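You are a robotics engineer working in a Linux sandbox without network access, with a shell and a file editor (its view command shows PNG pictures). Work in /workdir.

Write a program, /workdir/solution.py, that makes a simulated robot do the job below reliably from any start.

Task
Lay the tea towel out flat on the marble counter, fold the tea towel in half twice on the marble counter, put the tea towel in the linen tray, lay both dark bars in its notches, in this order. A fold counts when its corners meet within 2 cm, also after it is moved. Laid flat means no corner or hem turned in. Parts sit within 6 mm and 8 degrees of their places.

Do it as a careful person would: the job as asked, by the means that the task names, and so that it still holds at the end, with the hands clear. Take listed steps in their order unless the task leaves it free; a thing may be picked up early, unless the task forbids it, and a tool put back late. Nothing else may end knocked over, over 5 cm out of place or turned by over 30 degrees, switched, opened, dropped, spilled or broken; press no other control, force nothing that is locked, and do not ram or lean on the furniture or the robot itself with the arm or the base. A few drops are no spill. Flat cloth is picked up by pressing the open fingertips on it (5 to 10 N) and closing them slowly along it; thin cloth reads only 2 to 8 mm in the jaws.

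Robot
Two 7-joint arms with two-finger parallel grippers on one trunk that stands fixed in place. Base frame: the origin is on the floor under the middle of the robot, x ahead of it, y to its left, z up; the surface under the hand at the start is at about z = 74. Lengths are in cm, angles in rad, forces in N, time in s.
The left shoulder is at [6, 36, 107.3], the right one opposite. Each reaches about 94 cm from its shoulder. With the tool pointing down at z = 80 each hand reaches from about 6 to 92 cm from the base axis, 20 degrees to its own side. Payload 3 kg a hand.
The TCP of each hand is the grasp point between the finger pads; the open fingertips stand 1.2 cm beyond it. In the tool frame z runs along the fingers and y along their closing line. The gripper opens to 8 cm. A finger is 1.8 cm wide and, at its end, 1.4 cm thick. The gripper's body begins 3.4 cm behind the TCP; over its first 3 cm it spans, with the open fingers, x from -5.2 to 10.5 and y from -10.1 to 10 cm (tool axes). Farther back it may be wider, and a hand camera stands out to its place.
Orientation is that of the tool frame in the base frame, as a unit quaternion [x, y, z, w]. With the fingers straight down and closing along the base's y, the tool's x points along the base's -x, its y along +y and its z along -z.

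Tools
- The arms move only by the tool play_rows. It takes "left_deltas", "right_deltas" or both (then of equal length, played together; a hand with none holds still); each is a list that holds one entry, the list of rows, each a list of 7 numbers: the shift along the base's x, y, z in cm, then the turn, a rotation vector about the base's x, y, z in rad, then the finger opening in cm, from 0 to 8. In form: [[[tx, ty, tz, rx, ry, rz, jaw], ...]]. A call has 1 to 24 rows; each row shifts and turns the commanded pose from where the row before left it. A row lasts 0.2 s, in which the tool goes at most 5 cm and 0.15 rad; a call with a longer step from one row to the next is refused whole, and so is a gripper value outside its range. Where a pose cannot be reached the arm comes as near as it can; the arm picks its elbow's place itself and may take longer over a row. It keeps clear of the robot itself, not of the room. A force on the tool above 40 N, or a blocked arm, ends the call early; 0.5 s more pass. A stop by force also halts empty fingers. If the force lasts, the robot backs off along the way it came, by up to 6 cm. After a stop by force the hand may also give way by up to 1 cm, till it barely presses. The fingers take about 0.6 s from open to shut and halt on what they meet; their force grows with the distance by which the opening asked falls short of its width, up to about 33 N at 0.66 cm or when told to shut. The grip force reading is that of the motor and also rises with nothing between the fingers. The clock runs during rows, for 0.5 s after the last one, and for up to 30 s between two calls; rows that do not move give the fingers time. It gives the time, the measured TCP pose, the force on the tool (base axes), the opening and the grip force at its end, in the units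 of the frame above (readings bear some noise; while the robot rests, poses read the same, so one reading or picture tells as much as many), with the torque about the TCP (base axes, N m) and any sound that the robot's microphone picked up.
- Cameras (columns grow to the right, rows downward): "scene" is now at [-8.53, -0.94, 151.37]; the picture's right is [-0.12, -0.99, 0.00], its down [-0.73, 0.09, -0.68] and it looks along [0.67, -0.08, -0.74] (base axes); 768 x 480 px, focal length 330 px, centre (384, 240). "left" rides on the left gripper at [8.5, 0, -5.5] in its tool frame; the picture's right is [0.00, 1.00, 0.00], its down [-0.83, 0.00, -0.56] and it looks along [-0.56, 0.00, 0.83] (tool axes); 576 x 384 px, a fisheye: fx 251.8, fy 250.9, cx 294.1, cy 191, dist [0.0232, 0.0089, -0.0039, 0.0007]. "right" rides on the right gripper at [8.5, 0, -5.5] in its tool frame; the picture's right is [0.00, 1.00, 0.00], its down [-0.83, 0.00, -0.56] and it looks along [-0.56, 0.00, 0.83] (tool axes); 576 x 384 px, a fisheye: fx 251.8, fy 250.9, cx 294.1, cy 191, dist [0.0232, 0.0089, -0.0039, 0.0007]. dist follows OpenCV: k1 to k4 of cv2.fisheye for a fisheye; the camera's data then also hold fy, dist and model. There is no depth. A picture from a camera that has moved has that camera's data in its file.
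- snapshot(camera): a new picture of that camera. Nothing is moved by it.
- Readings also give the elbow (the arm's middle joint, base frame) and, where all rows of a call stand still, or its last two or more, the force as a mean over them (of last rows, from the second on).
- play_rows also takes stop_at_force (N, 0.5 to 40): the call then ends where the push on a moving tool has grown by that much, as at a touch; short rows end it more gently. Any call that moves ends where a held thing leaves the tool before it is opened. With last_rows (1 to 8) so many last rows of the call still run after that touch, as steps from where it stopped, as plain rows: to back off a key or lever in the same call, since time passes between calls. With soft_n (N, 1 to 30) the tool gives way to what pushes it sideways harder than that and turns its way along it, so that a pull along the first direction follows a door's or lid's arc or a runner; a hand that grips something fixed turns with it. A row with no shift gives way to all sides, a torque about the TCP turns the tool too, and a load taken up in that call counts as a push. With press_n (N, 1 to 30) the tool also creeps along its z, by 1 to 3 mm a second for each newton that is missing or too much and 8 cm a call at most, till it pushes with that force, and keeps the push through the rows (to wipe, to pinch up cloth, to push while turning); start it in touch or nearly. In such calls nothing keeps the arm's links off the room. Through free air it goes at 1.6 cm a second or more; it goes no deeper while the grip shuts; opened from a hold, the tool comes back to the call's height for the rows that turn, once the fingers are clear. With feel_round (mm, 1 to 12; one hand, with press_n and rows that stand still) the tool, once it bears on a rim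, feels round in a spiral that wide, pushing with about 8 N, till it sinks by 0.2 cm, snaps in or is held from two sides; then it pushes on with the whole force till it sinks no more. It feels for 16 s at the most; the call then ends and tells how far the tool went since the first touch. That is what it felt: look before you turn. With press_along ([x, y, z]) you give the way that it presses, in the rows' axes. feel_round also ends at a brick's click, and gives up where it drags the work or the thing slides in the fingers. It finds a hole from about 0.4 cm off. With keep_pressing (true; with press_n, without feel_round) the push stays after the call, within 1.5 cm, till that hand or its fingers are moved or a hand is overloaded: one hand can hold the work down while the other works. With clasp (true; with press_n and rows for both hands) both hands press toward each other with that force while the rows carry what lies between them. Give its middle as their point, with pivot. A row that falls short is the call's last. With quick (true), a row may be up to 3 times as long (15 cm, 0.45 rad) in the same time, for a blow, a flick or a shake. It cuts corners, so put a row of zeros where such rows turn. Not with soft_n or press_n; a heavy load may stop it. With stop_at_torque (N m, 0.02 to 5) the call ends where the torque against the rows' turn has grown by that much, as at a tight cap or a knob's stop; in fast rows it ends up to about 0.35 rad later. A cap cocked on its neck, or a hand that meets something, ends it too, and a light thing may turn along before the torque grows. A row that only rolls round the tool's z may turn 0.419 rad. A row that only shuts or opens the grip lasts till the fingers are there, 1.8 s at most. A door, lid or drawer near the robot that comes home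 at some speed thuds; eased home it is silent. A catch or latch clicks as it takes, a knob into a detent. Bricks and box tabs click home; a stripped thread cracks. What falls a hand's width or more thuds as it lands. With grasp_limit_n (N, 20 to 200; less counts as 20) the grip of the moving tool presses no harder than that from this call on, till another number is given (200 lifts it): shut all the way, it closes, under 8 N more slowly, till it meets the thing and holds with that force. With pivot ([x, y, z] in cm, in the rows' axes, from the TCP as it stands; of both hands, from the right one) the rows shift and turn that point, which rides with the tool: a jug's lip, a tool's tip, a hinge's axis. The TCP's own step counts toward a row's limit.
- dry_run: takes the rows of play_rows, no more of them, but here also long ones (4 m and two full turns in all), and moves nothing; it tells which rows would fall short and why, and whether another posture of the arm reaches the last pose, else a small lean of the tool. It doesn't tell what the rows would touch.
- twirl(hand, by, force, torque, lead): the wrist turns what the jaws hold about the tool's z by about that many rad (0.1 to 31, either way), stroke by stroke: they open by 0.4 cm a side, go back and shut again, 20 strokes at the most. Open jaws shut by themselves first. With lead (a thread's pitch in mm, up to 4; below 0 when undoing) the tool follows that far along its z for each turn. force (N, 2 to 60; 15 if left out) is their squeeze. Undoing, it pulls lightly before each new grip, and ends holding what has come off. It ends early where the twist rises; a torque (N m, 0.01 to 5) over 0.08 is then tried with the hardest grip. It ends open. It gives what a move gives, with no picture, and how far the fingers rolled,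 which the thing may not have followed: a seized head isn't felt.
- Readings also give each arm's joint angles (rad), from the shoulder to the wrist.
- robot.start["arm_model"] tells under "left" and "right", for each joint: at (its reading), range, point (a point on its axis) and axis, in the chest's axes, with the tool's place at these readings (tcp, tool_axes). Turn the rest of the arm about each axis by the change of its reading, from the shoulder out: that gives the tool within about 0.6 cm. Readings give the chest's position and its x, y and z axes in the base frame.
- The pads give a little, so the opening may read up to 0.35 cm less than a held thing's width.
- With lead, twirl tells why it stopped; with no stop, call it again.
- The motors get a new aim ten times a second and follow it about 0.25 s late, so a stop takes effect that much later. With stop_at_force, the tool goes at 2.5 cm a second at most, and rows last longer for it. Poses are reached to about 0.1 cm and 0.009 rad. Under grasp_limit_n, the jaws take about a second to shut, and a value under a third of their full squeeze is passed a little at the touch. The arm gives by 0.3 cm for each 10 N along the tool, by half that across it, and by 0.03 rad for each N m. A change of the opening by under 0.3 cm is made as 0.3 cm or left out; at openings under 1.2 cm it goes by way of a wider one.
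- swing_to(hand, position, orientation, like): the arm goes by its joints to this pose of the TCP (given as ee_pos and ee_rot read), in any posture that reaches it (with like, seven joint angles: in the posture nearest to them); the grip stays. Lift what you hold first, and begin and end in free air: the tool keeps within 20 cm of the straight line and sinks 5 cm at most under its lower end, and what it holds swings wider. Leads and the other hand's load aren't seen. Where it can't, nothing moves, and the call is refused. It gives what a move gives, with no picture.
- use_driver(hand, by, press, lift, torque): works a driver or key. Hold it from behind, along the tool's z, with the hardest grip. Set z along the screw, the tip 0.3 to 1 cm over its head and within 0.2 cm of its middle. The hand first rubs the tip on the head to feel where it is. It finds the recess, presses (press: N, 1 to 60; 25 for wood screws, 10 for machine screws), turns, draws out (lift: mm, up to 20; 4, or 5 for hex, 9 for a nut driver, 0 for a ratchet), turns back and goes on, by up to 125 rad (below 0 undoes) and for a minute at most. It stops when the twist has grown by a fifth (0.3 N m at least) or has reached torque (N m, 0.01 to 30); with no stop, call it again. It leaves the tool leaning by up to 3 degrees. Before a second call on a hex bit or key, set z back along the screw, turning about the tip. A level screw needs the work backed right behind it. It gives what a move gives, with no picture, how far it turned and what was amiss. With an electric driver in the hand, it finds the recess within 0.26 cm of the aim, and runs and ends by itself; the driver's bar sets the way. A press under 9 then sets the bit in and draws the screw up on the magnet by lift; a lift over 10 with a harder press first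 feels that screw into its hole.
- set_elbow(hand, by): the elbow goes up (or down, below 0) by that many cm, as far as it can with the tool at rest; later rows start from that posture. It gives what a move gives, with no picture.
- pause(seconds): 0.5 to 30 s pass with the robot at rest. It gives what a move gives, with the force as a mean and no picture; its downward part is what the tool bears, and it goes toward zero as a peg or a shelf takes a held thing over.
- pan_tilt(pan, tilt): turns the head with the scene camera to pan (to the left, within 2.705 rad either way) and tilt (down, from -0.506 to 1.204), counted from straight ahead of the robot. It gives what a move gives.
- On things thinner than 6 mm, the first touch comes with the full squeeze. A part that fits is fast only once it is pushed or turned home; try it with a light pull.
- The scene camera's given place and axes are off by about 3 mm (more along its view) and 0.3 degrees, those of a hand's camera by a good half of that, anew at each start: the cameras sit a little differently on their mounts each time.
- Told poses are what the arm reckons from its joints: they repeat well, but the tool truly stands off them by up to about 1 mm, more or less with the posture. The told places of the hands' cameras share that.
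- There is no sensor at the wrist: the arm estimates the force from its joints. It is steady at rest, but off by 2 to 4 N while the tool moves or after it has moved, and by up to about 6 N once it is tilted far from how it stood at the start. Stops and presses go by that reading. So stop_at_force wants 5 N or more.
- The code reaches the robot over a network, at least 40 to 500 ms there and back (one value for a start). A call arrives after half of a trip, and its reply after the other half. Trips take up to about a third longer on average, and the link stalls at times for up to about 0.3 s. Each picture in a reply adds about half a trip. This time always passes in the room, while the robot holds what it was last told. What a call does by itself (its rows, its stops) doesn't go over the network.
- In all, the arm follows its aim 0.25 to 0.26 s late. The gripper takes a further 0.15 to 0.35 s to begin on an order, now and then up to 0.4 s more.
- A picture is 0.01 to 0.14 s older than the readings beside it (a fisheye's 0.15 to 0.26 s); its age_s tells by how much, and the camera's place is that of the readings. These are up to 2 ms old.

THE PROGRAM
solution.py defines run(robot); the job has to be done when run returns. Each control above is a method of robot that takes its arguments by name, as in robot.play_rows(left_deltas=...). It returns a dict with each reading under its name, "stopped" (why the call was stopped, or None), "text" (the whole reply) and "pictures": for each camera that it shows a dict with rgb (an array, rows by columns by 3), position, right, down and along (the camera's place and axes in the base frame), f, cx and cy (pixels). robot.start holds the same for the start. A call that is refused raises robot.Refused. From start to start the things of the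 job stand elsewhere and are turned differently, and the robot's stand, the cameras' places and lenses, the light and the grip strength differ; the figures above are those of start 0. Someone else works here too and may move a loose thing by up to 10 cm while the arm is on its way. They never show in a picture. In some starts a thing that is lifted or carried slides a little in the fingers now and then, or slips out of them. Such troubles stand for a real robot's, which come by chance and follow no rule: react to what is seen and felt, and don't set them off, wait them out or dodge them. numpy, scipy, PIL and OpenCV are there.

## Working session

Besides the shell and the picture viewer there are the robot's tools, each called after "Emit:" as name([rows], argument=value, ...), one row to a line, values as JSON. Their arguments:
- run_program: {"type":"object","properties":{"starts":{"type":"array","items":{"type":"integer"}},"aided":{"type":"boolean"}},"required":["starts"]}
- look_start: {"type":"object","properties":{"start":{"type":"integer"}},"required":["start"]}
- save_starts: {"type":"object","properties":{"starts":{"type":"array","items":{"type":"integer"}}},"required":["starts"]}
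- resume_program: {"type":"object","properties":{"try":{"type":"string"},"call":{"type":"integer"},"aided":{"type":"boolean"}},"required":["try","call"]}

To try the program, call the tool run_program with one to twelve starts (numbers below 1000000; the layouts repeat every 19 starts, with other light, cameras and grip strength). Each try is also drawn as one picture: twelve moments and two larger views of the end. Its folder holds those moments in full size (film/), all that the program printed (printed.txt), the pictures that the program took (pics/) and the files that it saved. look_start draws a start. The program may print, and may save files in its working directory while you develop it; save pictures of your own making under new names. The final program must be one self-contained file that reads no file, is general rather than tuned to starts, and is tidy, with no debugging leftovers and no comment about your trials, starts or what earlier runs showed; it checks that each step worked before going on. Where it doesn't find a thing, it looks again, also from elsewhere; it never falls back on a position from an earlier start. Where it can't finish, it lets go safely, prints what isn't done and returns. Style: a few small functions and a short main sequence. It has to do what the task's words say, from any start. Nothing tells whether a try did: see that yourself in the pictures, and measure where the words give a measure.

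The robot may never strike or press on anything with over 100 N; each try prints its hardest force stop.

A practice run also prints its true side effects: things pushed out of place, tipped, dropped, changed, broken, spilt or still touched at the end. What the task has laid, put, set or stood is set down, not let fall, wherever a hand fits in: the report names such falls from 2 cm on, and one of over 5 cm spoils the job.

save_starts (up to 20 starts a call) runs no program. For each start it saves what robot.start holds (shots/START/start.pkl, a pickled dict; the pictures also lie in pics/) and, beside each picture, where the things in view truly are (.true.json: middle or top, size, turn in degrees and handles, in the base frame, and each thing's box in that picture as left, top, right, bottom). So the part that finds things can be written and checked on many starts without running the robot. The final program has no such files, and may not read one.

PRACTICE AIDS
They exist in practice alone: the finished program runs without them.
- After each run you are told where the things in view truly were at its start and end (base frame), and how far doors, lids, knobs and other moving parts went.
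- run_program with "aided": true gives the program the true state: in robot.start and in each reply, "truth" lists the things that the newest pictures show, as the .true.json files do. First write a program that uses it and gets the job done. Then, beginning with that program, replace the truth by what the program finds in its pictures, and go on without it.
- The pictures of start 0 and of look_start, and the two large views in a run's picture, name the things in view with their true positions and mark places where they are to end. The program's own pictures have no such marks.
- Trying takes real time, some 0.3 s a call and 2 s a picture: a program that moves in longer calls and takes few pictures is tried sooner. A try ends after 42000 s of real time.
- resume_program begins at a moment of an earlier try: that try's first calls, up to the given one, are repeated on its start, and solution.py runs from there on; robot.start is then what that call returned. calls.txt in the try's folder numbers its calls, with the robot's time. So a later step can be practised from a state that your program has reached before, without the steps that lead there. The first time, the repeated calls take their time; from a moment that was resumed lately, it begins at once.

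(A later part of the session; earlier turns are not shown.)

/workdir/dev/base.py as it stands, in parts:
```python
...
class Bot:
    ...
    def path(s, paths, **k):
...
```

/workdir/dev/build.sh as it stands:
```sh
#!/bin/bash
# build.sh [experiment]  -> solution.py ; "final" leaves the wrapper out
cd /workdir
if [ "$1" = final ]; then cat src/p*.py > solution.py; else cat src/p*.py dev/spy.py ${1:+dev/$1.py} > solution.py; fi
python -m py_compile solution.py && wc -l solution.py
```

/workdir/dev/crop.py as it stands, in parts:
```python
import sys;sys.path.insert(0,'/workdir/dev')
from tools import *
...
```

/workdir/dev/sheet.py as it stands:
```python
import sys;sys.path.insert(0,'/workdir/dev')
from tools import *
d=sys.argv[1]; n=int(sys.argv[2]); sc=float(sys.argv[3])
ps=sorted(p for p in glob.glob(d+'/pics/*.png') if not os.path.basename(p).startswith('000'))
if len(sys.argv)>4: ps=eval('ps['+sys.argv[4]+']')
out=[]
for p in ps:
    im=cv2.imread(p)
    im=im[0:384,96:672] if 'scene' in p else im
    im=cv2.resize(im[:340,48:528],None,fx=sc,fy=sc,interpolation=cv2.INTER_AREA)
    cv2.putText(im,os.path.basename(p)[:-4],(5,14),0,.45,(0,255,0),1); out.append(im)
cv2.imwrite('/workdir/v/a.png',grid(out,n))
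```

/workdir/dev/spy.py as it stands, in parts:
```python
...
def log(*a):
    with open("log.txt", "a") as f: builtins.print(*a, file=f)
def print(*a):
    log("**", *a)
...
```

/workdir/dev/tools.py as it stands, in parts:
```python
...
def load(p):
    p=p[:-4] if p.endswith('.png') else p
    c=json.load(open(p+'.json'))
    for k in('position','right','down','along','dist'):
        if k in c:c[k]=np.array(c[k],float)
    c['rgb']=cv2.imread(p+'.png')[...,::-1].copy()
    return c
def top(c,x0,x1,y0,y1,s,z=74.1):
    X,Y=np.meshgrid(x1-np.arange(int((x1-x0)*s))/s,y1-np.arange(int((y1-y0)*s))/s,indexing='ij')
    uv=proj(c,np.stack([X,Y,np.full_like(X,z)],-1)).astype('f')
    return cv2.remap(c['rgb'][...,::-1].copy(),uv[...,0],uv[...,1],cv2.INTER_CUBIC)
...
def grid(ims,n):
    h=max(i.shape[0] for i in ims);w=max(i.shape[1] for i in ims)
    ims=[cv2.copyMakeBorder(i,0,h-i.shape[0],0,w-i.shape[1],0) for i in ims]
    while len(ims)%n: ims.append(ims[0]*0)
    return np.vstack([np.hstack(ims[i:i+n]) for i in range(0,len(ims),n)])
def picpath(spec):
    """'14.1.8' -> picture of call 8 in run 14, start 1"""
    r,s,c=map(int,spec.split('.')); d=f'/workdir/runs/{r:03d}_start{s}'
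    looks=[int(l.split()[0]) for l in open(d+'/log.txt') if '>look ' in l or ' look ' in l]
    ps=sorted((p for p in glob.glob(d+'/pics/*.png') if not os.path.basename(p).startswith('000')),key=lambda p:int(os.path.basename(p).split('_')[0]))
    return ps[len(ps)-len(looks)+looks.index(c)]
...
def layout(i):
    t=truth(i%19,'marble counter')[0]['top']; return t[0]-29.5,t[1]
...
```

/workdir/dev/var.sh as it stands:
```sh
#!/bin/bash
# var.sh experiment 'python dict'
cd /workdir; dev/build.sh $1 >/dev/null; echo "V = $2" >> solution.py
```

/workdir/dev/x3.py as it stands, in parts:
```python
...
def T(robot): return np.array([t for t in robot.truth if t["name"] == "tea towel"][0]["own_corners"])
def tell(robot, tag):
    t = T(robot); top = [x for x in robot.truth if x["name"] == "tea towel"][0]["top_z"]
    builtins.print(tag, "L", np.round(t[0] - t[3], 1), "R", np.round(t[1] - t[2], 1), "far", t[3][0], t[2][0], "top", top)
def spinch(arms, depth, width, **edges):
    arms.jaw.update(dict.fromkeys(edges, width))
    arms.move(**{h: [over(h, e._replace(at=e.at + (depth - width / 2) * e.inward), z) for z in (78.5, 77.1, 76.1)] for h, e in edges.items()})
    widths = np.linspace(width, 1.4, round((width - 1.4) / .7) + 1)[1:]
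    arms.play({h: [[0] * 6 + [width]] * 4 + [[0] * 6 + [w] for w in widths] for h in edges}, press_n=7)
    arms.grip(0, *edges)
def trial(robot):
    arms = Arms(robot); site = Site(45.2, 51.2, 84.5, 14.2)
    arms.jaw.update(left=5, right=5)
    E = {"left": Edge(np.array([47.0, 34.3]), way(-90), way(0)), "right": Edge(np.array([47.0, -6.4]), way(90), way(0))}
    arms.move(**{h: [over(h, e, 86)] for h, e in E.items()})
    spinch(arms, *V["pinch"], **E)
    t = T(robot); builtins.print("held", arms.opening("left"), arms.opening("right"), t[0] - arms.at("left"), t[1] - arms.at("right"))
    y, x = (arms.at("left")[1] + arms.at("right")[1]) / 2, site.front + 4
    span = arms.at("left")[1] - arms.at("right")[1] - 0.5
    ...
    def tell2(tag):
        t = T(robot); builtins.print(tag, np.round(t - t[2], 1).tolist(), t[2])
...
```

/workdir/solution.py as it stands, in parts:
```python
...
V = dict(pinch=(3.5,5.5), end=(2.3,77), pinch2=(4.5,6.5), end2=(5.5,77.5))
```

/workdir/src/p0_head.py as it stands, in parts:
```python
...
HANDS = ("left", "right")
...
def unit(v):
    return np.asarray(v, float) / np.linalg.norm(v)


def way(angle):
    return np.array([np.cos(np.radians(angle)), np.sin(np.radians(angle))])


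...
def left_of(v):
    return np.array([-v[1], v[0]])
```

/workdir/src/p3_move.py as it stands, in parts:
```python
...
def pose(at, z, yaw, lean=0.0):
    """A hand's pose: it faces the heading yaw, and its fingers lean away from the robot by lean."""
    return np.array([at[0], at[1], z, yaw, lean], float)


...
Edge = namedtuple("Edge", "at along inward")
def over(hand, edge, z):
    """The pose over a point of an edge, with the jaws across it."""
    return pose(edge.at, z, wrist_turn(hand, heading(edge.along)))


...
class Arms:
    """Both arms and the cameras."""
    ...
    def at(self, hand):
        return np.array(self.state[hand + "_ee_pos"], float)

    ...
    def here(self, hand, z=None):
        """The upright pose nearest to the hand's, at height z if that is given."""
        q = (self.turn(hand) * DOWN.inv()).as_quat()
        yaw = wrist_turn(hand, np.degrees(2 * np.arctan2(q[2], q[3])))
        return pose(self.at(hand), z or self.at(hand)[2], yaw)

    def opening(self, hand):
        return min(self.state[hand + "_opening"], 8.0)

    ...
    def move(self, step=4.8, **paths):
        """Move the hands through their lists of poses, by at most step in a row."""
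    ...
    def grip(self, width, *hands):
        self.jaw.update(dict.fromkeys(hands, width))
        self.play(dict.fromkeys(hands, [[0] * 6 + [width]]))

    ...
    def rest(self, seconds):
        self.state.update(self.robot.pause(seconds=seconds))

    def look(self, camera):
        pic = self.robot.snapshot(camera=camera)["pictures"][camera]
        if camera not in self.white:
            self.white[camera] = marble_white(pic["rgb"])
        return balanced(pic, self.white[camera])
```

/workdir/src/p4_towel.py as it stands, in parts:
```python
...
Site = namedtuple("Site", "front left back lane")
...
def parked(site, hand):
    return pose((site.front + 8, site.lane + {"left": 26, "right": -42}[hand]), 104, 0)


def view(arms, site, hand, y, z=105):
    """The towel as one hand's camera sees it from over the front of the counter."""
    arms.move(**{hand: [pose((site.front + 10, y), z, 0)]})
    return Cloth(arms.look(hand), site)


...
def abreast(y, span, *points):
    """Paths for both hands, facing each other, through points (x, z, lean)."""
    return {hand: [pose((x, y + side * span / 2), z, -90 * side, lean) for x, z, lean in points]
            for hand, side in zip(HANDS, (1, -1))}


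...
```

View /workdir/v/a.png

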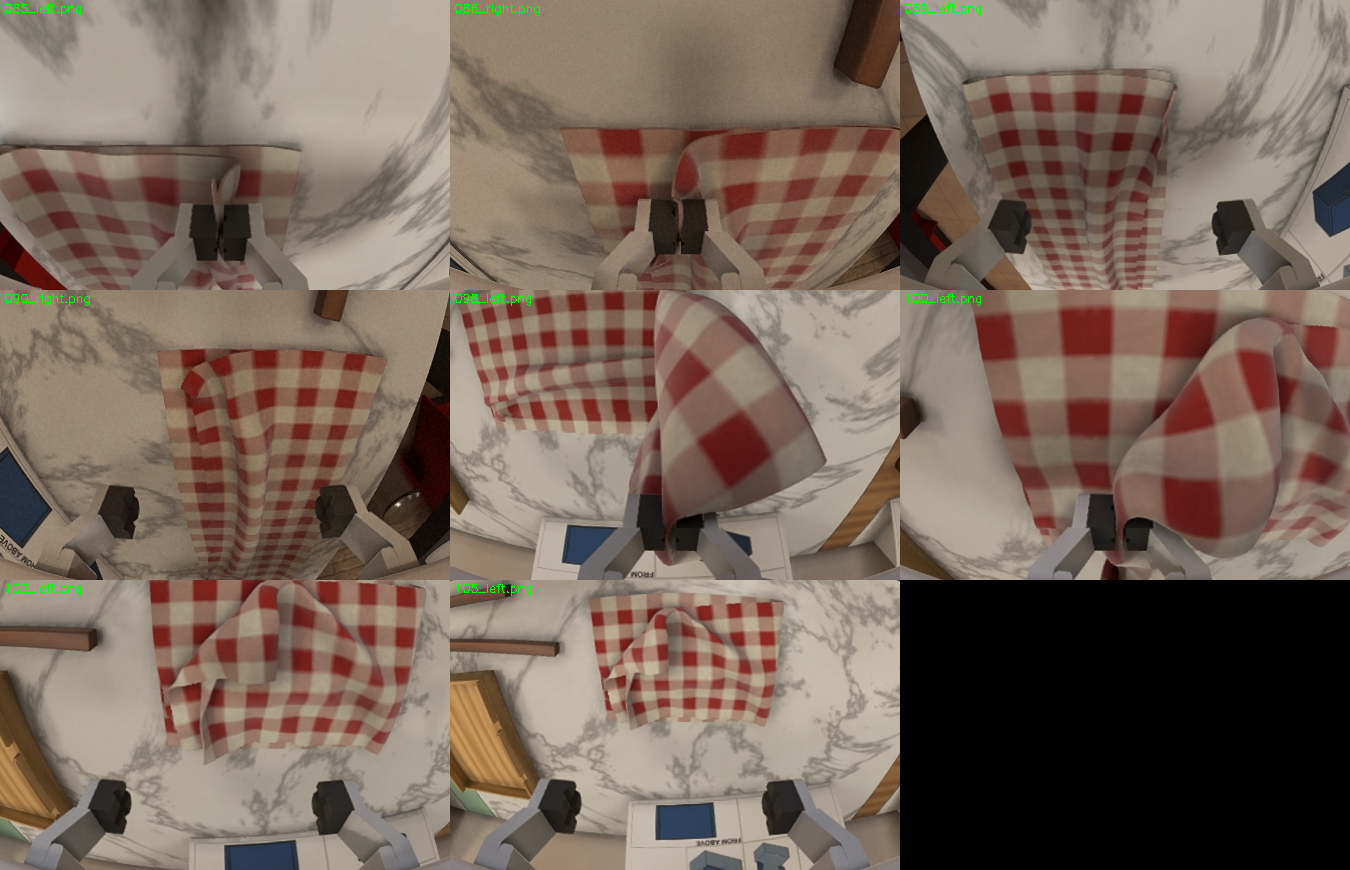

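```bash
cd /workdir; cat dev/e6.py; echo ======; cat dev/e8.py; echo =====; cat dev/e10.py; for r in 007 008 009 010 011 012 013; do echo $r $(grep -c . runs/${r}_start2/calls.txt) $(for e in 5 6 7 8 9 10; do tail -3 dev/e$e.py | head -1 | grep -qFf - runs/${r}_start2/solution.py && echo e$e; done); done
```

```text
F, cy = 40.4, -4
def near_pinch(b, C):
    o = np.argsort(C[:, 0])[:2]; o = o[np.argsort(-C[o, 1])]
    a, c = C[o[0]], C[o[1]]; e = unit(c - a); n = np.array([-e[1], e[0], 0])
    hem_pinch(b, {"left": (a + 1.6 * e + 0.2 * n, tool(heading(e))), "right": (c - 1.6 * e + 0.2 * n, tool(heading(-e)))})
    return o
def look(b):
    go(b, "look", left=([F+8, cy+22, 106], tool(0), 4.4), right=([F+6, cy-18, 104], tool(0), 4.4)); b.snap("left")
    C = np.array(b.thing("tea towel")[0]["own_corners"])
    builtins.print(C.tolist(), b.thing("tea towel")[0]["lies_open"], b.thing("tea towel")[0]["top_z"])
    return C
def run(robot):
    b = Bot(robot); b.call("pause", seconds=0.5); b.snap("left")
    C = np.array(b.thing("tea towel")[0]["own_corners"])
    C[:2, 0] += [0.4, 1.0]
    near_pinch(b, C)
    yl, yr = cy + 37.5, cy - 4
    both = lambda pts, **k: curve(b, left=[([x, yl, z], ry(l) * tool(-90)) for x, z, l in pts], right=[([x, yr, z], ry(l) * tool(90)) for x, z, l in pts], **k)
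    both([(F+4, 90, 0), (F+4, 111, 0), (F-3, 111, 0)], step=3.5); b.snap("scene")
    both([(F-3, 98, 0), (F+10, 84, 10), (F+24, 80, 30), (F+34, 77, 30)], step=2.5); b.snap("scene"); b.snap("left"); b.snap("right")
    b.move(left=(None, None, 3.5), right=(None, None, 3.5)); b.corners(); b.snap("left"); b.snap("right")
    both([(F+34, 83, 30)])
    C = look(b)
    # fold 1
    o = near_pinch(b, C)
    far = [k for k in range(4) if k not in o]; far = sorted(far, key=lambda k: -C[k, 1])
    yl, yr = b.pos("left")[1], b.pos("right")[1]
    both([(F+0, 82, 0), (F+2, 96, 0)], step=2.5); b.snap("left"); b.snap("right")
    C = np.array(b.thing("tea towel")[0]["own_corners"]); xf = C[far, 0].mean(); print("far", C[far])
    both([(xf-12, 91, 0), (xf-6, 85, 0), (xf-3, 80, 0)], step=2); b.snap("left"); b.snap("right")
    C = np.array(b.thing("tea towel")[0]["own_corners"]); print("far", C[far])
    curve(b, step=1.5, left=[([C[far[0], 0] - 1.2, C[far[0], 1] - 1.6, 76], tool(-90))], right=[([C[far[1], 0] - 1.2, C[far[1], 1] + 1.6, 76], tool(90))])
    b.snap("left"); b.snap("right")
    b.move(left=(None, None, 4), right=(None, None, 4)); b.corners(); b.snap("left"); b.snap("right")
    b.move(left=(b.pos("left") + [0, 0, 6],), right=(b.pos("right") + [0, 0, 6],))
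    C = look(b)
    # fold 2
    l = (C[o[0]] + C[far[0]]) / 2; r = (C[o[1]] + C[far[1]]) / 2
    e = unit(r - l); n = np.array([-e[1], e[0], 0])
    b.move(right=([F+6, cy-40, 104], tool(0)))
    p = l - 8.4 * n + 0.2 * e
    hem_pinch(b, {"left": (p, tool(heading(n)))})
    R = tool(heading(n)); q = r - 8.4 * n
    at = lambda s, z: [*(p + e * s)[:2], z]
    curve(b, left=[(at(1, 82), R), (at(8, 91), R), (at(20, 94), R)]); b.snap("left"); b.snap("scene")
    curve(b, left=[(at(31, 89), R), (at(38, 82), R)]); b.snap("left")
    C = np.array(b.thing("tea towel")[0]["own_corners"]); r = (C[o[1]] + C[far[1]]) / 2; q = r - 8.4 * n - 1.2 * e
    curve(b, step=1.5, left=[([q[0], q[1], 76.4], R)]); b.snap("left")
    b.move(left=(None, None, 4)); b.corners(); b.snap("left")
    b.move(left=(b.pos("left") + [0, 0, 6],))
    C = look(b)
======
def show(b):
    b.call("pause", seconds=0.5); b.snap("right")
    t = b.thing("tea towel")[0]; builtins.print(t["own_corners"], t["top_z"], t["lies_open"])
def scoop(b, h, p, inward, yaw, w, tilt, force=7, keep=1.0):
    inward = np.array(inward, float)
    R = Rot.from_rotvec(np.cross(inward, [0, 0, 1]) * np.radians(tilt)) * tool(yaw)
    b.move(**{h: ([p[0], p[1], 81], R, w)}); b.move(step=2.5, **{h: ([p[0], p[1], 75.6], R, w)})
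    js = np.linspace(w, 1.4, 7)
    rows = [[0,0,0,0,0,0,float(w)]] * 2 + [[*map(float, inward * keep * (js[0] - js[1]) / 2), 0, 0, 0, float(j)] for j in js[1:]]
    b.call("play_rows", **{h + "_deltas": [rows]}, press_n=force); b.note("press"); b.snap(h); b.snap("left")
    b.call("play_rows", **{h + "_deltas": [[[0,0,0,0,0,0,0.0]]]}); b.note("shut"); b.jaw[h] = 0; b.snap(h); b.snap("left")
def run(robot):
    b = Bot(robot); b.call("pause", seconds=0.5)
    tx, ty = 68.5, -42.0
    if MODE == "spine":
        b.move(left=([44, 33, 84], Rot.from_euler("x", -25, degrees=True) * tool(-75)), right=([51.7, 5, 95], tool(0), 6))
        scoop(b, "right", [51.7, 11.3], [0, -1, 0], 0, 6, 3); s = -1
    else:
        b.move(left=([44, 20, 84], Rot.from_euler("x", -25, degrees=True) * tool(-75)), right=([51.7, -9, 95], tool(0), 6))
        scoop(b, "right", [51.7, -8.4], [0, 1, 0], 0, 6.5, 4); s = 1
    x, y, _ = b.pos("right"); R = tool(0)
    curve(b, right=[([x, y + s, 80], R), ([x, y + 8 * s, 90], R), ([x, y + 14 * s, 100], R), ([x, y + 14 * s, 104], R)]); b.snap("right"); b.snap("scene"); b.snap("left")
    if b.last["truth"][0]["name"] == "tea towel" and False: return
    R = tool(-90 * s)
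    curve(b, right=[([tx + 12, ty, 104], ry(20) * R)], step=3); b.call("pause", seconds=1); b.snap("right"); b.snap("scene")
    curve(b, right=[([tx + 14, ty, 97], ry(30) * R), ([tx + 9, ty, 93], ry(30) * R), ([tx + 1, ty, 86], ry(25) * R)], step=2); b.snap("right")
    curve(b, right=[([tx - 6, ty, 81], ry(20) * R), ([tx - 9.5, ty, 77.5], ry(15) * R)], step=2); b.snap("right")
    b.move(right=(None, None, 3)); b.note("open"); b.corners(); b.snap("right")
    b.move(right=([tx - 11, ty, 86],))
    b.move(right=([tx - 6, ty, 102], tool(0), 4)); show(b)
=====
def show(b, tag):
    b.snap("left")
    t = b.thing("tea towel")[0]; builtins.print(tag, t["own_corners"], t["top_z"], t["lies_open"])
    return np.array(t["own_corners"])
def nudge(b, h, p, d, force, w=0.0):
    R = tool(0)
    b.move(**{h: ([p[0], p[1], 78], R, w)}); b.move(step=1.5, **{h: ([p[0], p[1], 75.6], R, w)})
    n = int(np.ceil(np.hypot(*d) / .4))
    rows = [[0,0,0,0,0,0,w]] * 3 + [[d[0] / n, d[1] / n, 0, 0, 0, 0, w]] * n
    b.call("play_rows", **{h + "_deltas": [rows]}, press_n=force); b.note("nudge")
    builtins.print("moved", np.round(b.pos(h) - [p[0], p[1], 0], 2), b.last[h + "_force"])
    b.move(**{h: (b.pos(h) + [0, 0, 5],)})
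    return show(b, f"{d} {force}")
def run(robot):
    b = Bot(robot); b.call("pause", seconds=0.5); C = show(b, "start")
    b.move(left=([55, 31, 84], tool(0), 0), right=([55, -7, 90], tool(0), 0))
    C = nudge(b, "left", C[3] + [-3, -3, 0], (-1.5, 0.), 4)
    C = nudge(b, "left", C[3] + [-3, -3, 0], (0., 1.), 4)
    C = nudge(b, "left", C[3] + [-3, -3, 0], (1., -1.), 6)
    C = nudge(b, "left", C[3] + [-3, -3, 0], (-1., 0.), 2.5)
    b.move(left=([48, 25, 100], tool(0), 0))
    C = nudge(b, "right", C[2] + [-3, 3, 0], (0.7, 0.3), 4)
    C = nudge(b, "right", C[2] + [-3, 3, 0], (-2., 0.), 4)
    C = nudge(b, "right", C[2] + [-3, 3, 0], (2., 0.), 4)
007 109 e6
008 168 e7 e8
009 137 e8
010 137 e8
011 134 e9
012 134 e9
013 130 e10
```

```bash
cd /workdir; grep -E "^\[\[" runs/007_start2/printed.txt | cut -c1-200; grep -E "^(start|\()" runs/013_start2/printed.txt | cut -c1-200;  grep -E "^\[\[" runs/011_start2/printed.txt runs/012_start2/printed.txt| cut -c1-220; ls runs/007_start2/pics/*.png | tail -16 | xargs -n1 basename | tr '\n' ' '; python dev/sheet.py runs/007_start2 4 0.75 -12:
```

```text
[[73.4, 34.4, 76.5], [75.1, -9.9, 74.9], [44.3, -11.1, 74.5], [43.4, 34.5, 74.8]] 0.91 76.5
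[[58.4, 34.4, 75.3], [59.9, -10.2, 75.4], [59.2, -10.5, 74.3], [59.9, 34.4, 75.7]] 0.47 75.7
[[58.6, -9.5, 74.3], [59.8, -8.3, 74.5], [59.0, -8.5, 74.2], [60.4, -9.7, 74.5]] 0.24 76.5
start [[58.4, 34.4, 75.3], [59.9, -10.2, 75.4], [59.2, -10.5, 74.3], [59.9, 34.4, 75.7]] 75.7 0.47
(-1.5, 0.0) 4 [[56.8, 34.4, 75.2], [59.9, -10.2, 75.5], [59.2, -10.5, 74.3], [58.6, 34.6, 75.7]] 75.7 0.47
(0.0, 1.0) 4 [[56.8, 35.3, 75.1], [60.2, -9.4, 75.5], [59.6, -9.7, 74.3], [58.7, 35.5, 75.6]] 75.6 0.47
(1.0, -1.0) 6 [[58.1, 34.4, 75.3], [60.3, -9.4, 75.5], [59.6, -9.7, 74.3], [59.9, 34.6, 75.8]] 75.8 0.47
(-1.0, 0.0) 2.5 [[57.3, 34.6, 75.3], [60.3, -9.4, 75.5], [59.6, -9.7, 74.3], [59.1, 34.9, 75.9]] 75.9 0.47
(0.7, 0.3) 4 [[57.3, 34.6, 75.3], [61.0, -9.1, 75.5], [60.3, -9.4, 74.3], [59.1, 34.9, 75.9]] 75.9 0.47
(-2.0, 0.0) 4 [[57.3, 34.6, 75.3], [59.1, -9.6, 75.2], [58.5, -9.8, 74.3], [59.1, 34.9, 75.9]] 75.9 0.46
(2.0, 0.0) 4 [[57.2, 34.7, 75.3], [61.0, -9.3, 75.4], [60.6, -9.6, 74.4], [59.1, 34.9, 75.9]] 75.9 0.47
runs/011_start2/printed.txt:[[75.2, -33.8, 74.9], [75.0, -35.7, 75.0], [75.1, -35.1, 75.2], [76.2, -34.0, 75.2]] 79.3 0.22
runs/012_start2/printed.txt:[[77.0, -31.4, 75.1], [76.5, -33.9, 75.7], [76.6, -35.5, 75.1], [77.4, -34.5, 75.6]] 79.7 0.19
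099_left.png 100_right.png 102_left.png 103_right.png 105_left.png 106_right.png 109_left.png 110_right.png 113_left.png 121_left.png 123_left.png 124_scene.png 126_left.png 128_left.png 130_left.png 134_left.png 
```

View /workdir/v/a.png

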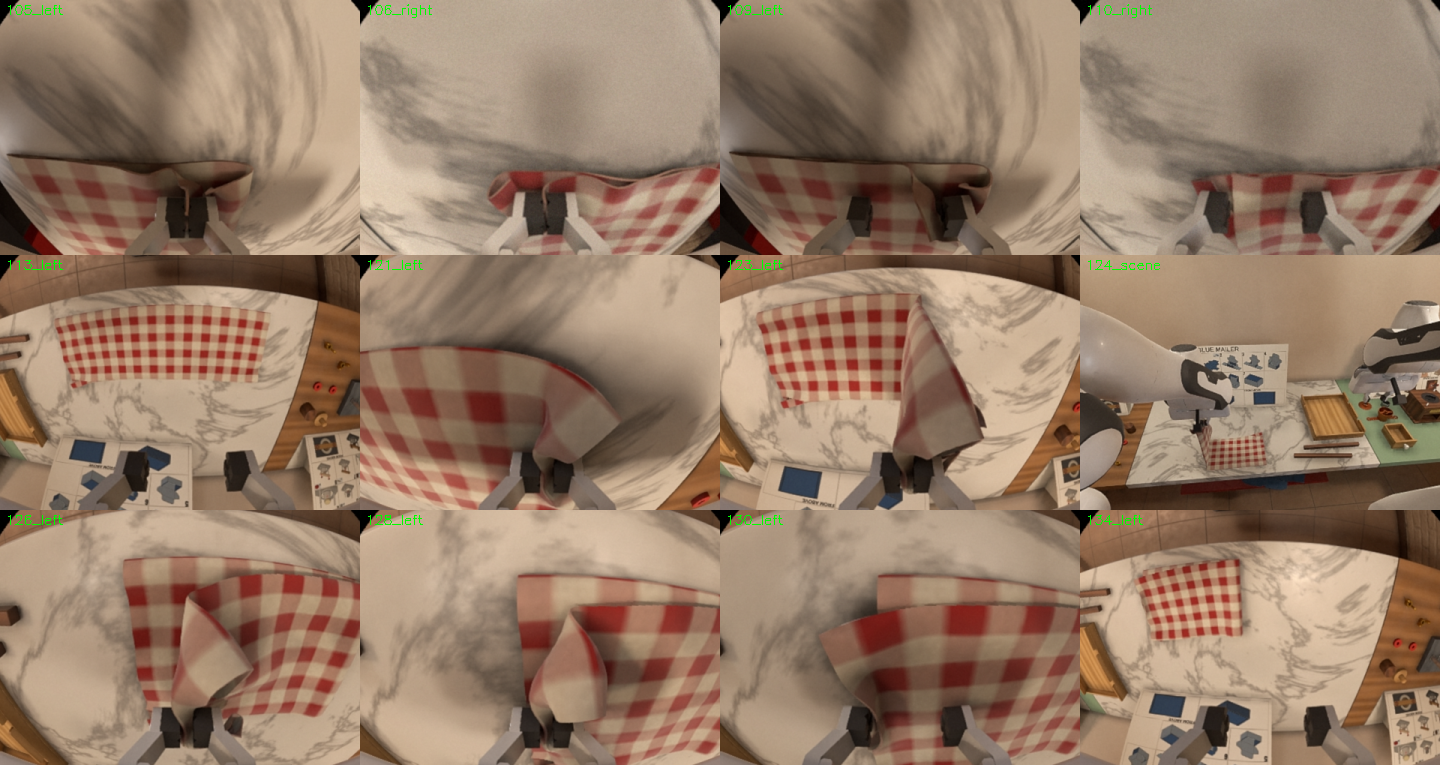

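```bash
cd /workdir; python - <<'E'
s=open('dev/x3.py').read()
s=s[:s.index('def trial')]
s+='''def tell2(robot, tag):
    t = T(robot); builtins.print(tag, np.round(t - t[2], 1).tolist(), t[2])
def trial(robot):
    arms = Arms(robot); site = Site(45.2, 51.2, 84.5, 14.2)
    w = V["w"]; arms.jaw.update(left=w, right=w)
    l, r = np.array([81.7 - 17.5, 35.7]), np.array([81.9 - 17.5, -9.3]); along = unit(r - l); on = left_of(along)
    E = {"left": Edge(l + V["inset"] * along, along, on), "right": Edge(r - V["inset"] * along, -along, on)}
    arms.move(**{h: [over(h, e, 84)] for h, e in E.items()})
    for h in HANDS: arms.look(h)
    spinch(arms, w / 2, w, **E)
    t = T(robot); builtins.print("held", arms.opening("left"), arms.opening("right"), (t[[0, 3]] - arms.at("left"))[:, 0], (t[[1, 2]] - arms.at("right"))[:, 0])
    for h in HANDS: arms.look(h)
    y, x = (arms.at("left")[1] + arms.at("right")[1]) / 2, arms.at("left")[0]
    span = arms.at("left")[1] - arms.at("right")[1]; F = site.front; zt = 93.5 - w / 2
    arms.move(step=2.5, **abreast(y, span, (x, zt + 2, 0), (F + 27, zt + 2, 0))); tell(robot, "hang")
    for h in HANDS: arms.look(h)
    arms.move(step=2.5, **abreast(y, span, (F + 19, zt - 3, 0), (F + 6, 76.8, V["lean"]))); tell(robot, "down")
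    arms.grip(6, *HANDS); tell(robot, "open")
    arms.move(**{h: [arms.here(h, 88)] for h in HANDS}); tell(robot, "up")
    for h in HANDS: arms.look(h)
    t = T(robot)[:, :2]; l, r = (t[0] + t[3]) / 2, (t[1] + t[2]) / 2; along = unit(r - l); on = left_of(along)
    w = V["w2"]; edge = Edge((l + r) / 2 - 8.5 * on, on, along); arms.jaw["left"] = w
    arms.move(left=[over("left", edge, 86)], right=[parked(site, "right")]); arms.look("left")
    spinch(arms, w / 2, w, left=edge)
    p = arms.at("left"); builtins.print("held", arms.opening("left"), (T(robot) - p)[:, 1]); zt = 98.5 - w / 2
    arms.move(step=2.5, left=[pose(p, zt + 2, 0), pose(p + (0, 14, 0), zt + 2, 0)]); tell2(robot, "hang2"); arms.look("left"); arms.look("right")
    arms.move(step=2.5, left=[pose(p + (0, 6, 0), zt - 3, 0), pose(p + (0, -12, 0), 77, 0)]); tell2(robot, "down2"); arms.look("left")
    arms.grip(7, "left"); tell2(robot, "open2")
    arms.move(left=[arms.here("left", 88)]); tell2(robot, "up2")
    view(arms, site, "left", p[1], 98)
'''
open('dev/x4.py','w').write(s)
E
dev/var.sh x4 'dict(w=5, inset=2.3, lean=0, w2=6)'
cat > dev/pics.py <<'E'
import sys;sys.path.insert(0,'/workdir/dev')
from tools import *
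# pics.py run columns [slice]
ps=sorted(p for p in glob.glob(f'/workdir/runs/{sys.argv[1]}/pics/*.png') if not os.path.basename(p).startswith('000'))
ps=eval('ps[%s]'%(sys.argv[3] if len(sys.argv)>3 else '1:'))
ims=[cv2.resize(cv2.imread(p)[20:350,40:540],None,fx=.7,fy=.7,interpolation=cv2.INTER_AREA) for p in ps]
for im,p in zip(ims,ps): cv2.putText(im,os.path.basename(p)[:-4],(4,12),0,.4,(0,255,0),1)
cv2.imwrite('/workdir/v/a.png',grid(ims,int(sys.argv[2])))
E
```

```text
(no output)
```

Emit:
resume_program(try="016_start10", call=57, aided=true)

```text
start 10: the program ran to its end; ended at 161 s after 30 calls; force stops 0; side effects: none; picture: runs/020_start10/film.png
truly, at the start (base frame, cm): tea towel middle [63.5, 40.9, 75.9], its own corners [[47.8, 39.8, 74.1], [59.5, 34.5, 74.1], [73.6, 47.8, 74.1], [64.0, 48.0, 74.3]], 23% lying open; marble counter top [74.9, 1.0, 74.0], turned 90.0 degrees; linen tray top [73.5, -37.0, 74.8], turned -90.0 degrees; dark bar middle [47.9, -31.1, 74.8], turned -93.0 degrees; dark bar middle [55.3, -25.4, 74.8], turned 82.0 degrees; linen tray middle [73.5, -37.0, 76.3], turned -90.0 degrees; mailer leaflet middle [92.6, 14.0, 88.7], turned -85.0 degrees
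truly, at the end (base frame, cm): tea towel middle [58.6, 10.5, 74.6], its own corners [[65.8, 20.0, 74.1], [65.6, 20.6, 75.0], [67.3, 20.1, 74.3], [65.7, 21.4, 76.2]], 25% lying open; marble counter top [74.9, 1.0, 74.0], turned 90.0 degrees; linen tray top [73.5, -37.0, 74.8], turned -90.0 degrees; dark bar middle [47.9, -31.1, 74.8], turned -93.0 degrees; dark bar middle [55.3, -25.4, 74.8], turned 82.0 degrees; linen tray middle [73.5, -37.0, 76.3], turned -90.0 degrees; mailer leaflet middle [92.6, 14.0, 88.7], turned -85.0 degrees
truly, parts that move: blue mailer right front ear turns from 90 (shut) to 0 (open) degrees: -0 at the start, -0 to -0 on the way, -0 at the end; blue mailer right outer wall turns from 90 (shut) to 0 (open) degrees: -0 at the start, -0 to -0 on the way, -0 at the end; blue mailer front wall turns from 90 (shut) to 0 (open) degrees: 0 at the start, 0 to 0 on the way, 0 at the end; blue mailer right inner wall turns from 90 (shut) to 0 (open) degrees: -0 at the start, -0 to -0 on the way, -0 at the end
held 0.22 0.24 [-15.46  15.54] [-15.48  15.72]
hang L [-1.   0.9  0.1] R [-0.5  1.6  0. ] far 75.4 71.8 top 92.8
down L [-0.3  0.9 -0.4] R [-0.8  0.9  0. ] far 66.7 67.2 top 77.0
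open L [-0.3  0.9 -0.4] R [-0.8  0.8  0. ] far 66.7 67.2 top 75.6
up L [-0.3  0.9 -0.4] R [-0.8  0.8  0. ] far 66.7 67.2 top 75.6
held 0.36 [ 20.63 -19.17 -19.97  19.53]
hang2 [[-0.8, -2.4, -1.4], [-1.3, 0.1, 0.5], [0.0, 0.0, 0.0], [-2.9, 2.9, 0.2]] [66.3 29.  75.5]
down2 [[-1.5, 0.0, -0.2], [-1.7, 0.5, 0.7], [0.0, 0.0, 0.0], [-1.6, 1.3, 1.8]] [67.3 20.1 74.3]
open2 [[-1.5, -0.1, -0.2], [-1.7, 0.5, 0.7], [0.0, 0.0, 0.0], [-1.6, 1.3, 1.9]] [67.3 20.1 74.3]
up2 [[-1.5, -0.1, -0.2], [-1.7, 0.5, 0.7], [0.0, 0.0, 0.0], [-1.6, 1.3, 1.9]] [67.3 20.1 74.3]
```

```bash
cd /workdir; python dev/pics.py 020_start10 4
```

```text
(no output)
```

View /workdir/v/a.png

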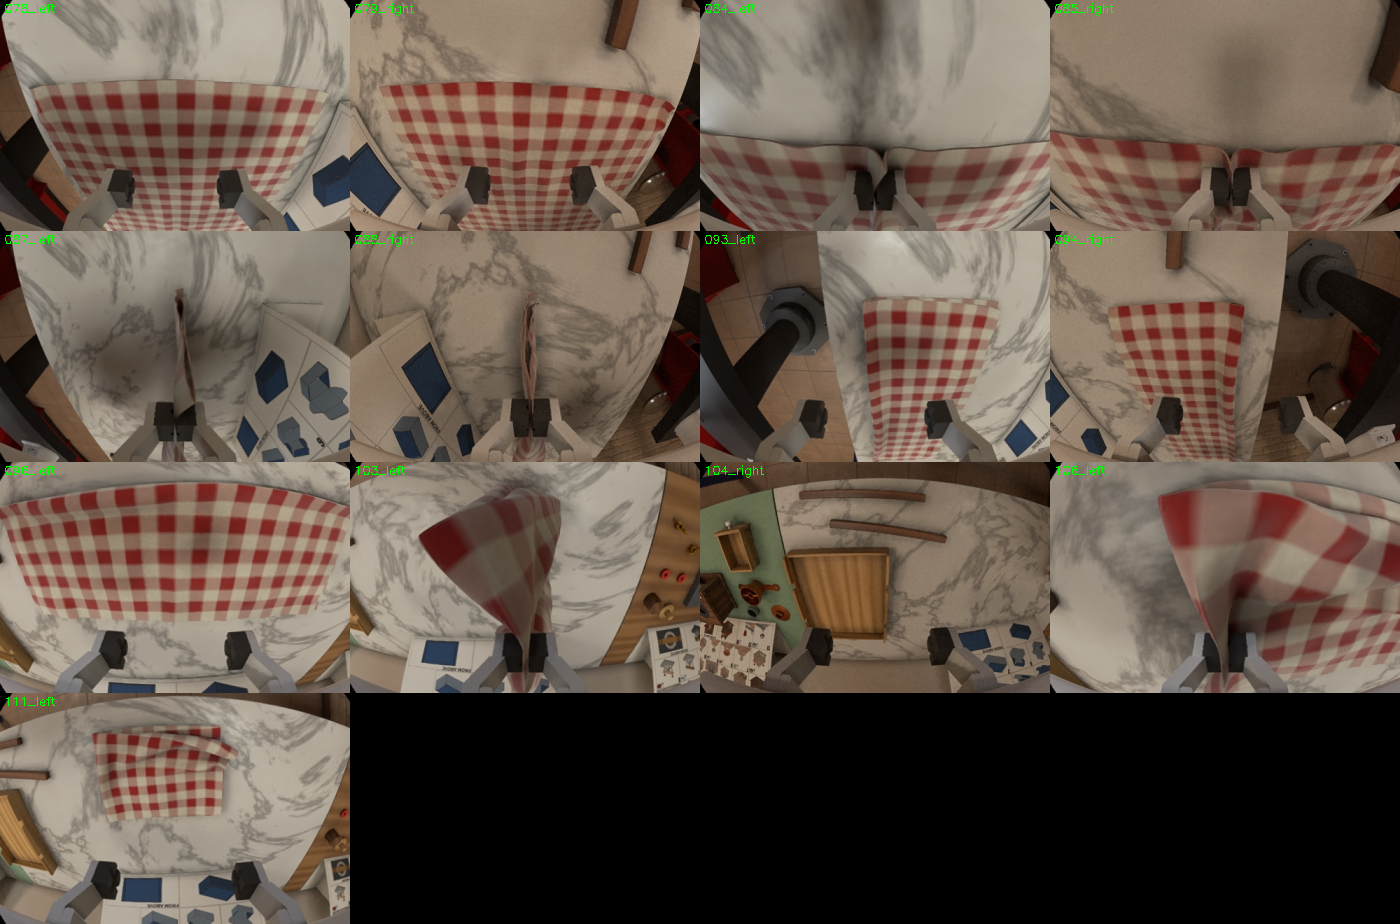

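```bash
cd /workdir; grep -v "look" runs/020_start10/log.txt | cut -c1-150 | head -24; for f in runs/01[456]_start*/log.txt; do grep -E "^      T .* 0\.9[4-9] " $f | tail -1 | awk -v f=$f '{print f,$2,$3,$4}'; done
```

```text
1 [117] move L[64.3,33.4,84.1] F[0,-1,1] o5.04 R[64.4,-6.9,84.0] F[1,2,-1] o5.02
      T [[47.0,36.1,74.1],[47.0,-7.7,75.3],[81.9,-9.8,74.1],[81.7,35.3,74.3]] 0.97 75.3
4 [119] spinch>move L[64.2,33.4,76.2] F[0,0,0] o5.04 R[64.4,-7.1,76.2] F[1,0,0] o5.02
5 [123] spinch L[64.3,33.4,75.4] F[-2,-1,6] o1.32 R[64.5,-7.0,75.4] F[2,0,9] o1.32
      T [[48.4,36.5,74.1],[48.7,-8.2,75.2],[80.2,-10.0,74.1],[79.9,35.5,74.3]] 0.91 76.1
6 [124] spinch>grip L[64.3,33.4,75.4] F[-1,0,7] o0.22 R[64.5,-7.0,75.4] F[0,0,8] o0.24
      T [[48.8,36.5,74.1],[49.0,-8.2,75.2],[80.2,-9.9,74.1],[79.8,35.6,74.3]] 0.9 76.2
9 [128] move L[72.1,33.4,92.6] F[0,-1,-1] o0.22 R[72.0,-7.0,92.7] F[1,0,-1] o0.24
      T [[74.4,36.2,75.7],[71.3,-7.7,75.2],[71.8,-9.3,75.2],[75.4,35.3,75.6]] 0.11 92.8
      T [[72.8,36.3,75.3],[71.0,-7.7,75.2],[71.4,-9.2,75.2],[73.3,35.5,75.2]] 0.09 92.7
      T [[72.4,36.2,75.3],[70.6,-7.8,75.2],[71.1,-9.4,75.2],[73.0,35.3,75.2]] 0.09 92.7
12 [131] move L[51.2,33.4,76.8] F[0,0,0] o0.22 R[51.2,-7.0,76.8] F[2,0,-1] o0.24
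      T [[66.4,36.5,74.6],[66.4,-8.5,74.1],[67.2,-9.4,74.1],[66.7,35.6,75.0]] 0.48 77.0
13 [133] grip L[51.2,33.4,76.8] F[0,0,0] o6.0 R[51.2,-7.0,76.7] F[1,0,0] o6.02
      T [[66.4,36.5,74.6],[66.4,-8.5,74.1],[67.2,-9.3,74.1],[66.7,35.6,75.0]] 0.5 75.6
14 [135] move L[51.2,33.4,88.0] F[0,-1,1] o6.0 R[51.3,-7.0,88.0] F[0,1,-1] o6.02
17 [138] move L[58.2,13.5,86.0] F[-1,0,0] o6.0 R[53.2,-27.8,103.9] F[1,0,-1] o6.02
19 [140] spinch>move L[58.2,13.5,76.1] F[0,-1,0] o6.0
20 [143] spinch L[58.2,13.4,75.4] F[-1,-2,6] o1.3
      T [[66.5,34.4,74.6],[66.4,-6.3,74.1],[67.2,-7.1,74.1],[66.8,33.4,75.0]] 0.45 77.9
21 [149] spinch>grip L[58.2,13.5,75.4] F[-1,-1,7] o0.36
      T [[66.5,34.1,74.6],[66.4,-5.7,74.1],[67.3,-6.5,74.1],[66.8,33.0,75.0]] 0.44 78.1
22 [153] move L[58.1,27.5,97.2] F[0,-2,0] o0.36
      T [[65.5,26.6,74.1],[65.0,29.1,76.0],[66.3,29.0,75.5],[63.4,31.9,75.7]] 0.07 98.5
runs/014_start0/log.txt [[48.7,29.3,74.1],[49.2,-9.0,74.2],[79.2,-13.7,74.1],[78.9,31.2,74.1]] 0.95 76.1
runs/014_start1/log.txt [[69.9,37.1,74.1],[69.1,-8.0,74.1],[34.3,-7.0,74.1],[36.0,36.9,75.1]] 0.97 75.1
runs/014_start11/log.txt [[41.5,32.8,74.1],[45.0,-11.6,74.6],[77.8,-10.7,74.1],[74.6,33.4,74.1]] 0.94 75.6
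runs/014_start4/log.txt [[41.0,33.7,74.1],[42.7,-10.1,74.1],[77.7,-10.3,74.1],[75.4,34.4,74.1]] 0.97 75.3
runs/016_start10/log.txt [[49.6,36.0,74.1],[49.8,-6.8,75.7],[82.0,-9.5,74.1],[81.3,35.6,74.3]] 0.94 75.7
runs/016_start13/log.txt [[83.8,38.9,74.1],[85.3,-4.9,75.2],[54.0,-6.9,75.5],[51.8,35.0,74.1]] 0.94 76.4
runs/016_start7/log.txt [[33.2,32.9,74.2],[33.4,-11.0,74.1],[68.3,-12.4,74.1],[66.3,31.8,74.1]] 0.97 75.3
```

```bash
cd /workdir; grep -n "look" runs/014_start4/log.txt | tail -2 | cut -c1-80;  grep -n "look" runs/014_start1/log.txt | tail -3 | cut -c1-80; grep -n "look" runs/014_start11/log.txt | tail -2 | cut -c1-80; python - <<'E'
import sys;sys.path.insert(0,'dev')
from tools import *
ims=[]
for d in ('014_start4','014_start11','014_start1','014_start0'):
    L=open(f'runs/{d}/log.txt').read().split('\n'); op=0; pick=None
    for l in L:
        if l.startswith('      T'): op=float(l.split()[2])
        if 'view>look' in l and op>.93: pick=l.split()[0]
    if pick:
        s=d.split('start')[1]; F,cy=layout(int(s)); ims.append(top(load(picpath(f'14.{s}.{pick}')),F-3,F+42,-16,44,8))
for spec in ('16.13.105','16.10.57'):
    F,cy=layout(int(spec.split('.')[1])); ims.append(top(load(picpath(spec)),F-3,F+42,-16,44,8))
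cv2.imwrite('v/a.png',grid(ims,3))
E
```

```text
89:50 [0] trial>spread>view>look left
93:52 [0] trial>fold_once>pinch_corners>look left
91:52 [0] trial>spread>take_long_hem>pinch_corners>look right
117:66 [0] trial>spread>view>look left
120:68 [0] trial>spread>take_long_hem>pinch_corners>look left
101:58 [0] trial>spread>pinch_corners>look left
103:59 [0] trial>spread>pinch_corners>look right
```

View /workdir/v/a.png

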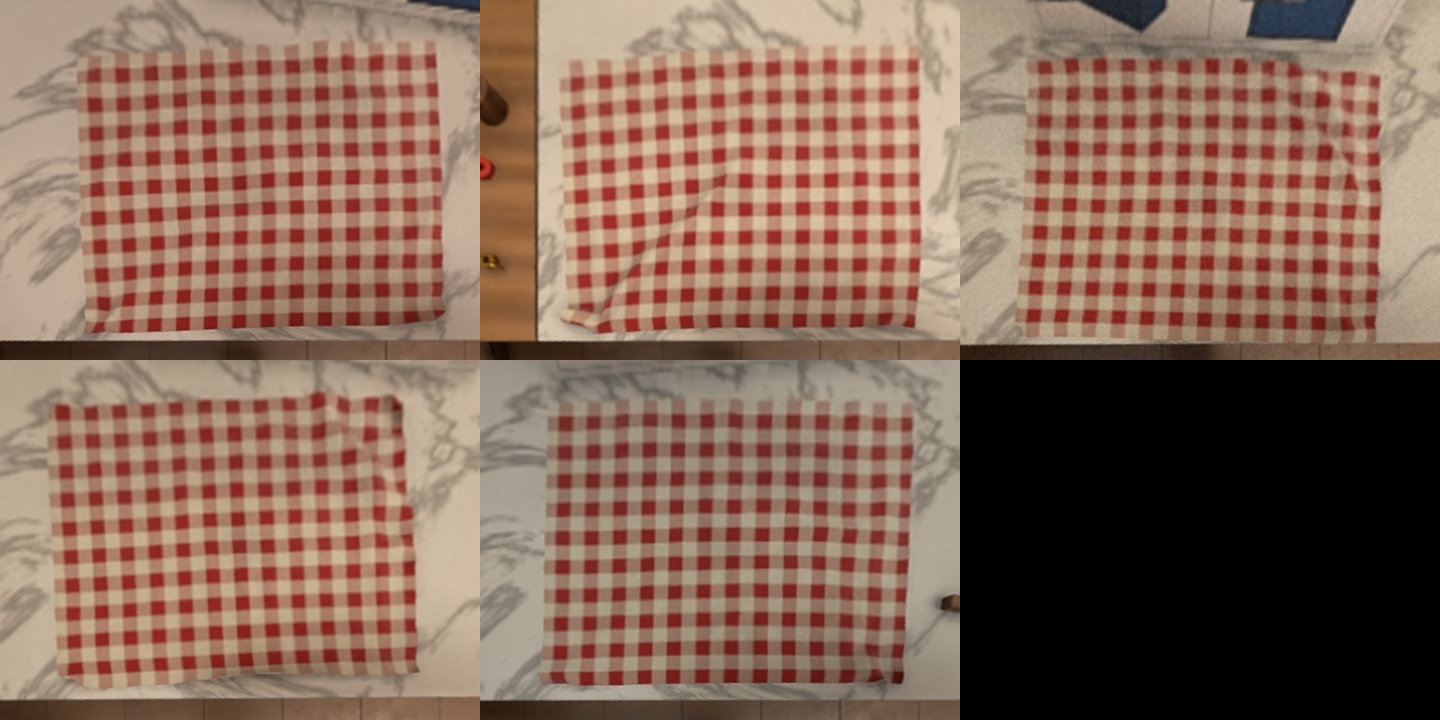

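```bash
cd /workdir; python - <<'E'
s=open('dev/x4.py').read()
s=s[:s.index('    arms.move(step=2.5, left=[pose(p, zt + 2')]
s=s.replace('''tell(robot, "hang")
    for h in HANDS: arms.look(h)''','''tell(robot, "hang")
    if V.get("wait"): arms.rest(V["wait"]); arms.look("left"); tell(robot, "hang")''').replace('''    for h in HANDS: arms.look(h)
''','')
s+='''    arms.move(step=V["lift"], left=[pose(p, zt + 5, 0)]); tell2(robot, "hang2"); arms.look("left")
    arms.move(step=2.5, left=[pose(p + (0, 14, 0), zt + 5, 0), pose(p + (0, 14, 0), zt + 2.5, 0)]); arms.rest(1); arms.look("left"); tell2(robot, "hang2")
    arms.move(step=2.5, left=[pose(p + (0, 6, 0), zt - 2, 0), pose(p + (0, -11, 0), 77, 0)]); tell2(robot, "down2"); arms.look("left")
    arms.grip(7, "left"); arms.move(left=[arms.here("left", 88)]); tell2(robot, "up2")
    view(arms, site, "left", p[1], 98)
    if "depth" not in V: return
    t = T(robot)[:, :2].mean(0); edge = Edge(t + (-8.5, -22.3), way(0), way(90))
    arms.move(left=[parked(site, "left")])
    arms.move(right=[over("right", edge, 88)]); arms.look("right")
    spinch(arms, V["depth"], V["depth"] + 1.9, right=edge); arms.look("right")
    p = arms.at("right"); m = 22.5 - (T(robot)[:, 1].mean() - p[1]); builtins.print("held", arms.opening("right"), m); tx, ty = 73.5, -37
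    arms.move(step=2.5, right=[pose(p, 80, 0), pose(p + (0, 6, 0), 92, 0), pose(p + (0, 6, 0), 101, 0)]); tell2(robot, "hang3"); arms.look("right")
    zt = 97.7 - m
    arms.move(step=3, right=[pose((tx + 8, ty + 14), 101, -90, 20), pose((tx + 17, ty), 101, -90, 30), pose((tx + 17, ty), zt + 1, -90, 30)]); arms.rest(1); arms.look("right"); tell2(robot, "hang3")
    xe = tx - 11.2 + m
    arms.move(step=2, right=[pose((tx + 10, ty), zt, -90, 30), pose((xe + 7, ty), 84.5, -90, 20), pose((xe, ty), 78, -90, 0)]); tell2(robot, "down3"); arms.look("right")
    arms.grip(7, "right"); arms.look("right"); arms.move(right=[arms.here("right", 90), pose((tx - 6, ty), 100, 0)]); tell2(robot, "up3"); arms.look("right"); tell(robot, "end")
'''
open('dev/x4.py','w').write(s)
E
dev/var.sh x4 'dict(w=6, inset=2.3, lean=0, w2=8, wait=3, lift=2.5, depth=4.5)'
```

```text
(no output)
```

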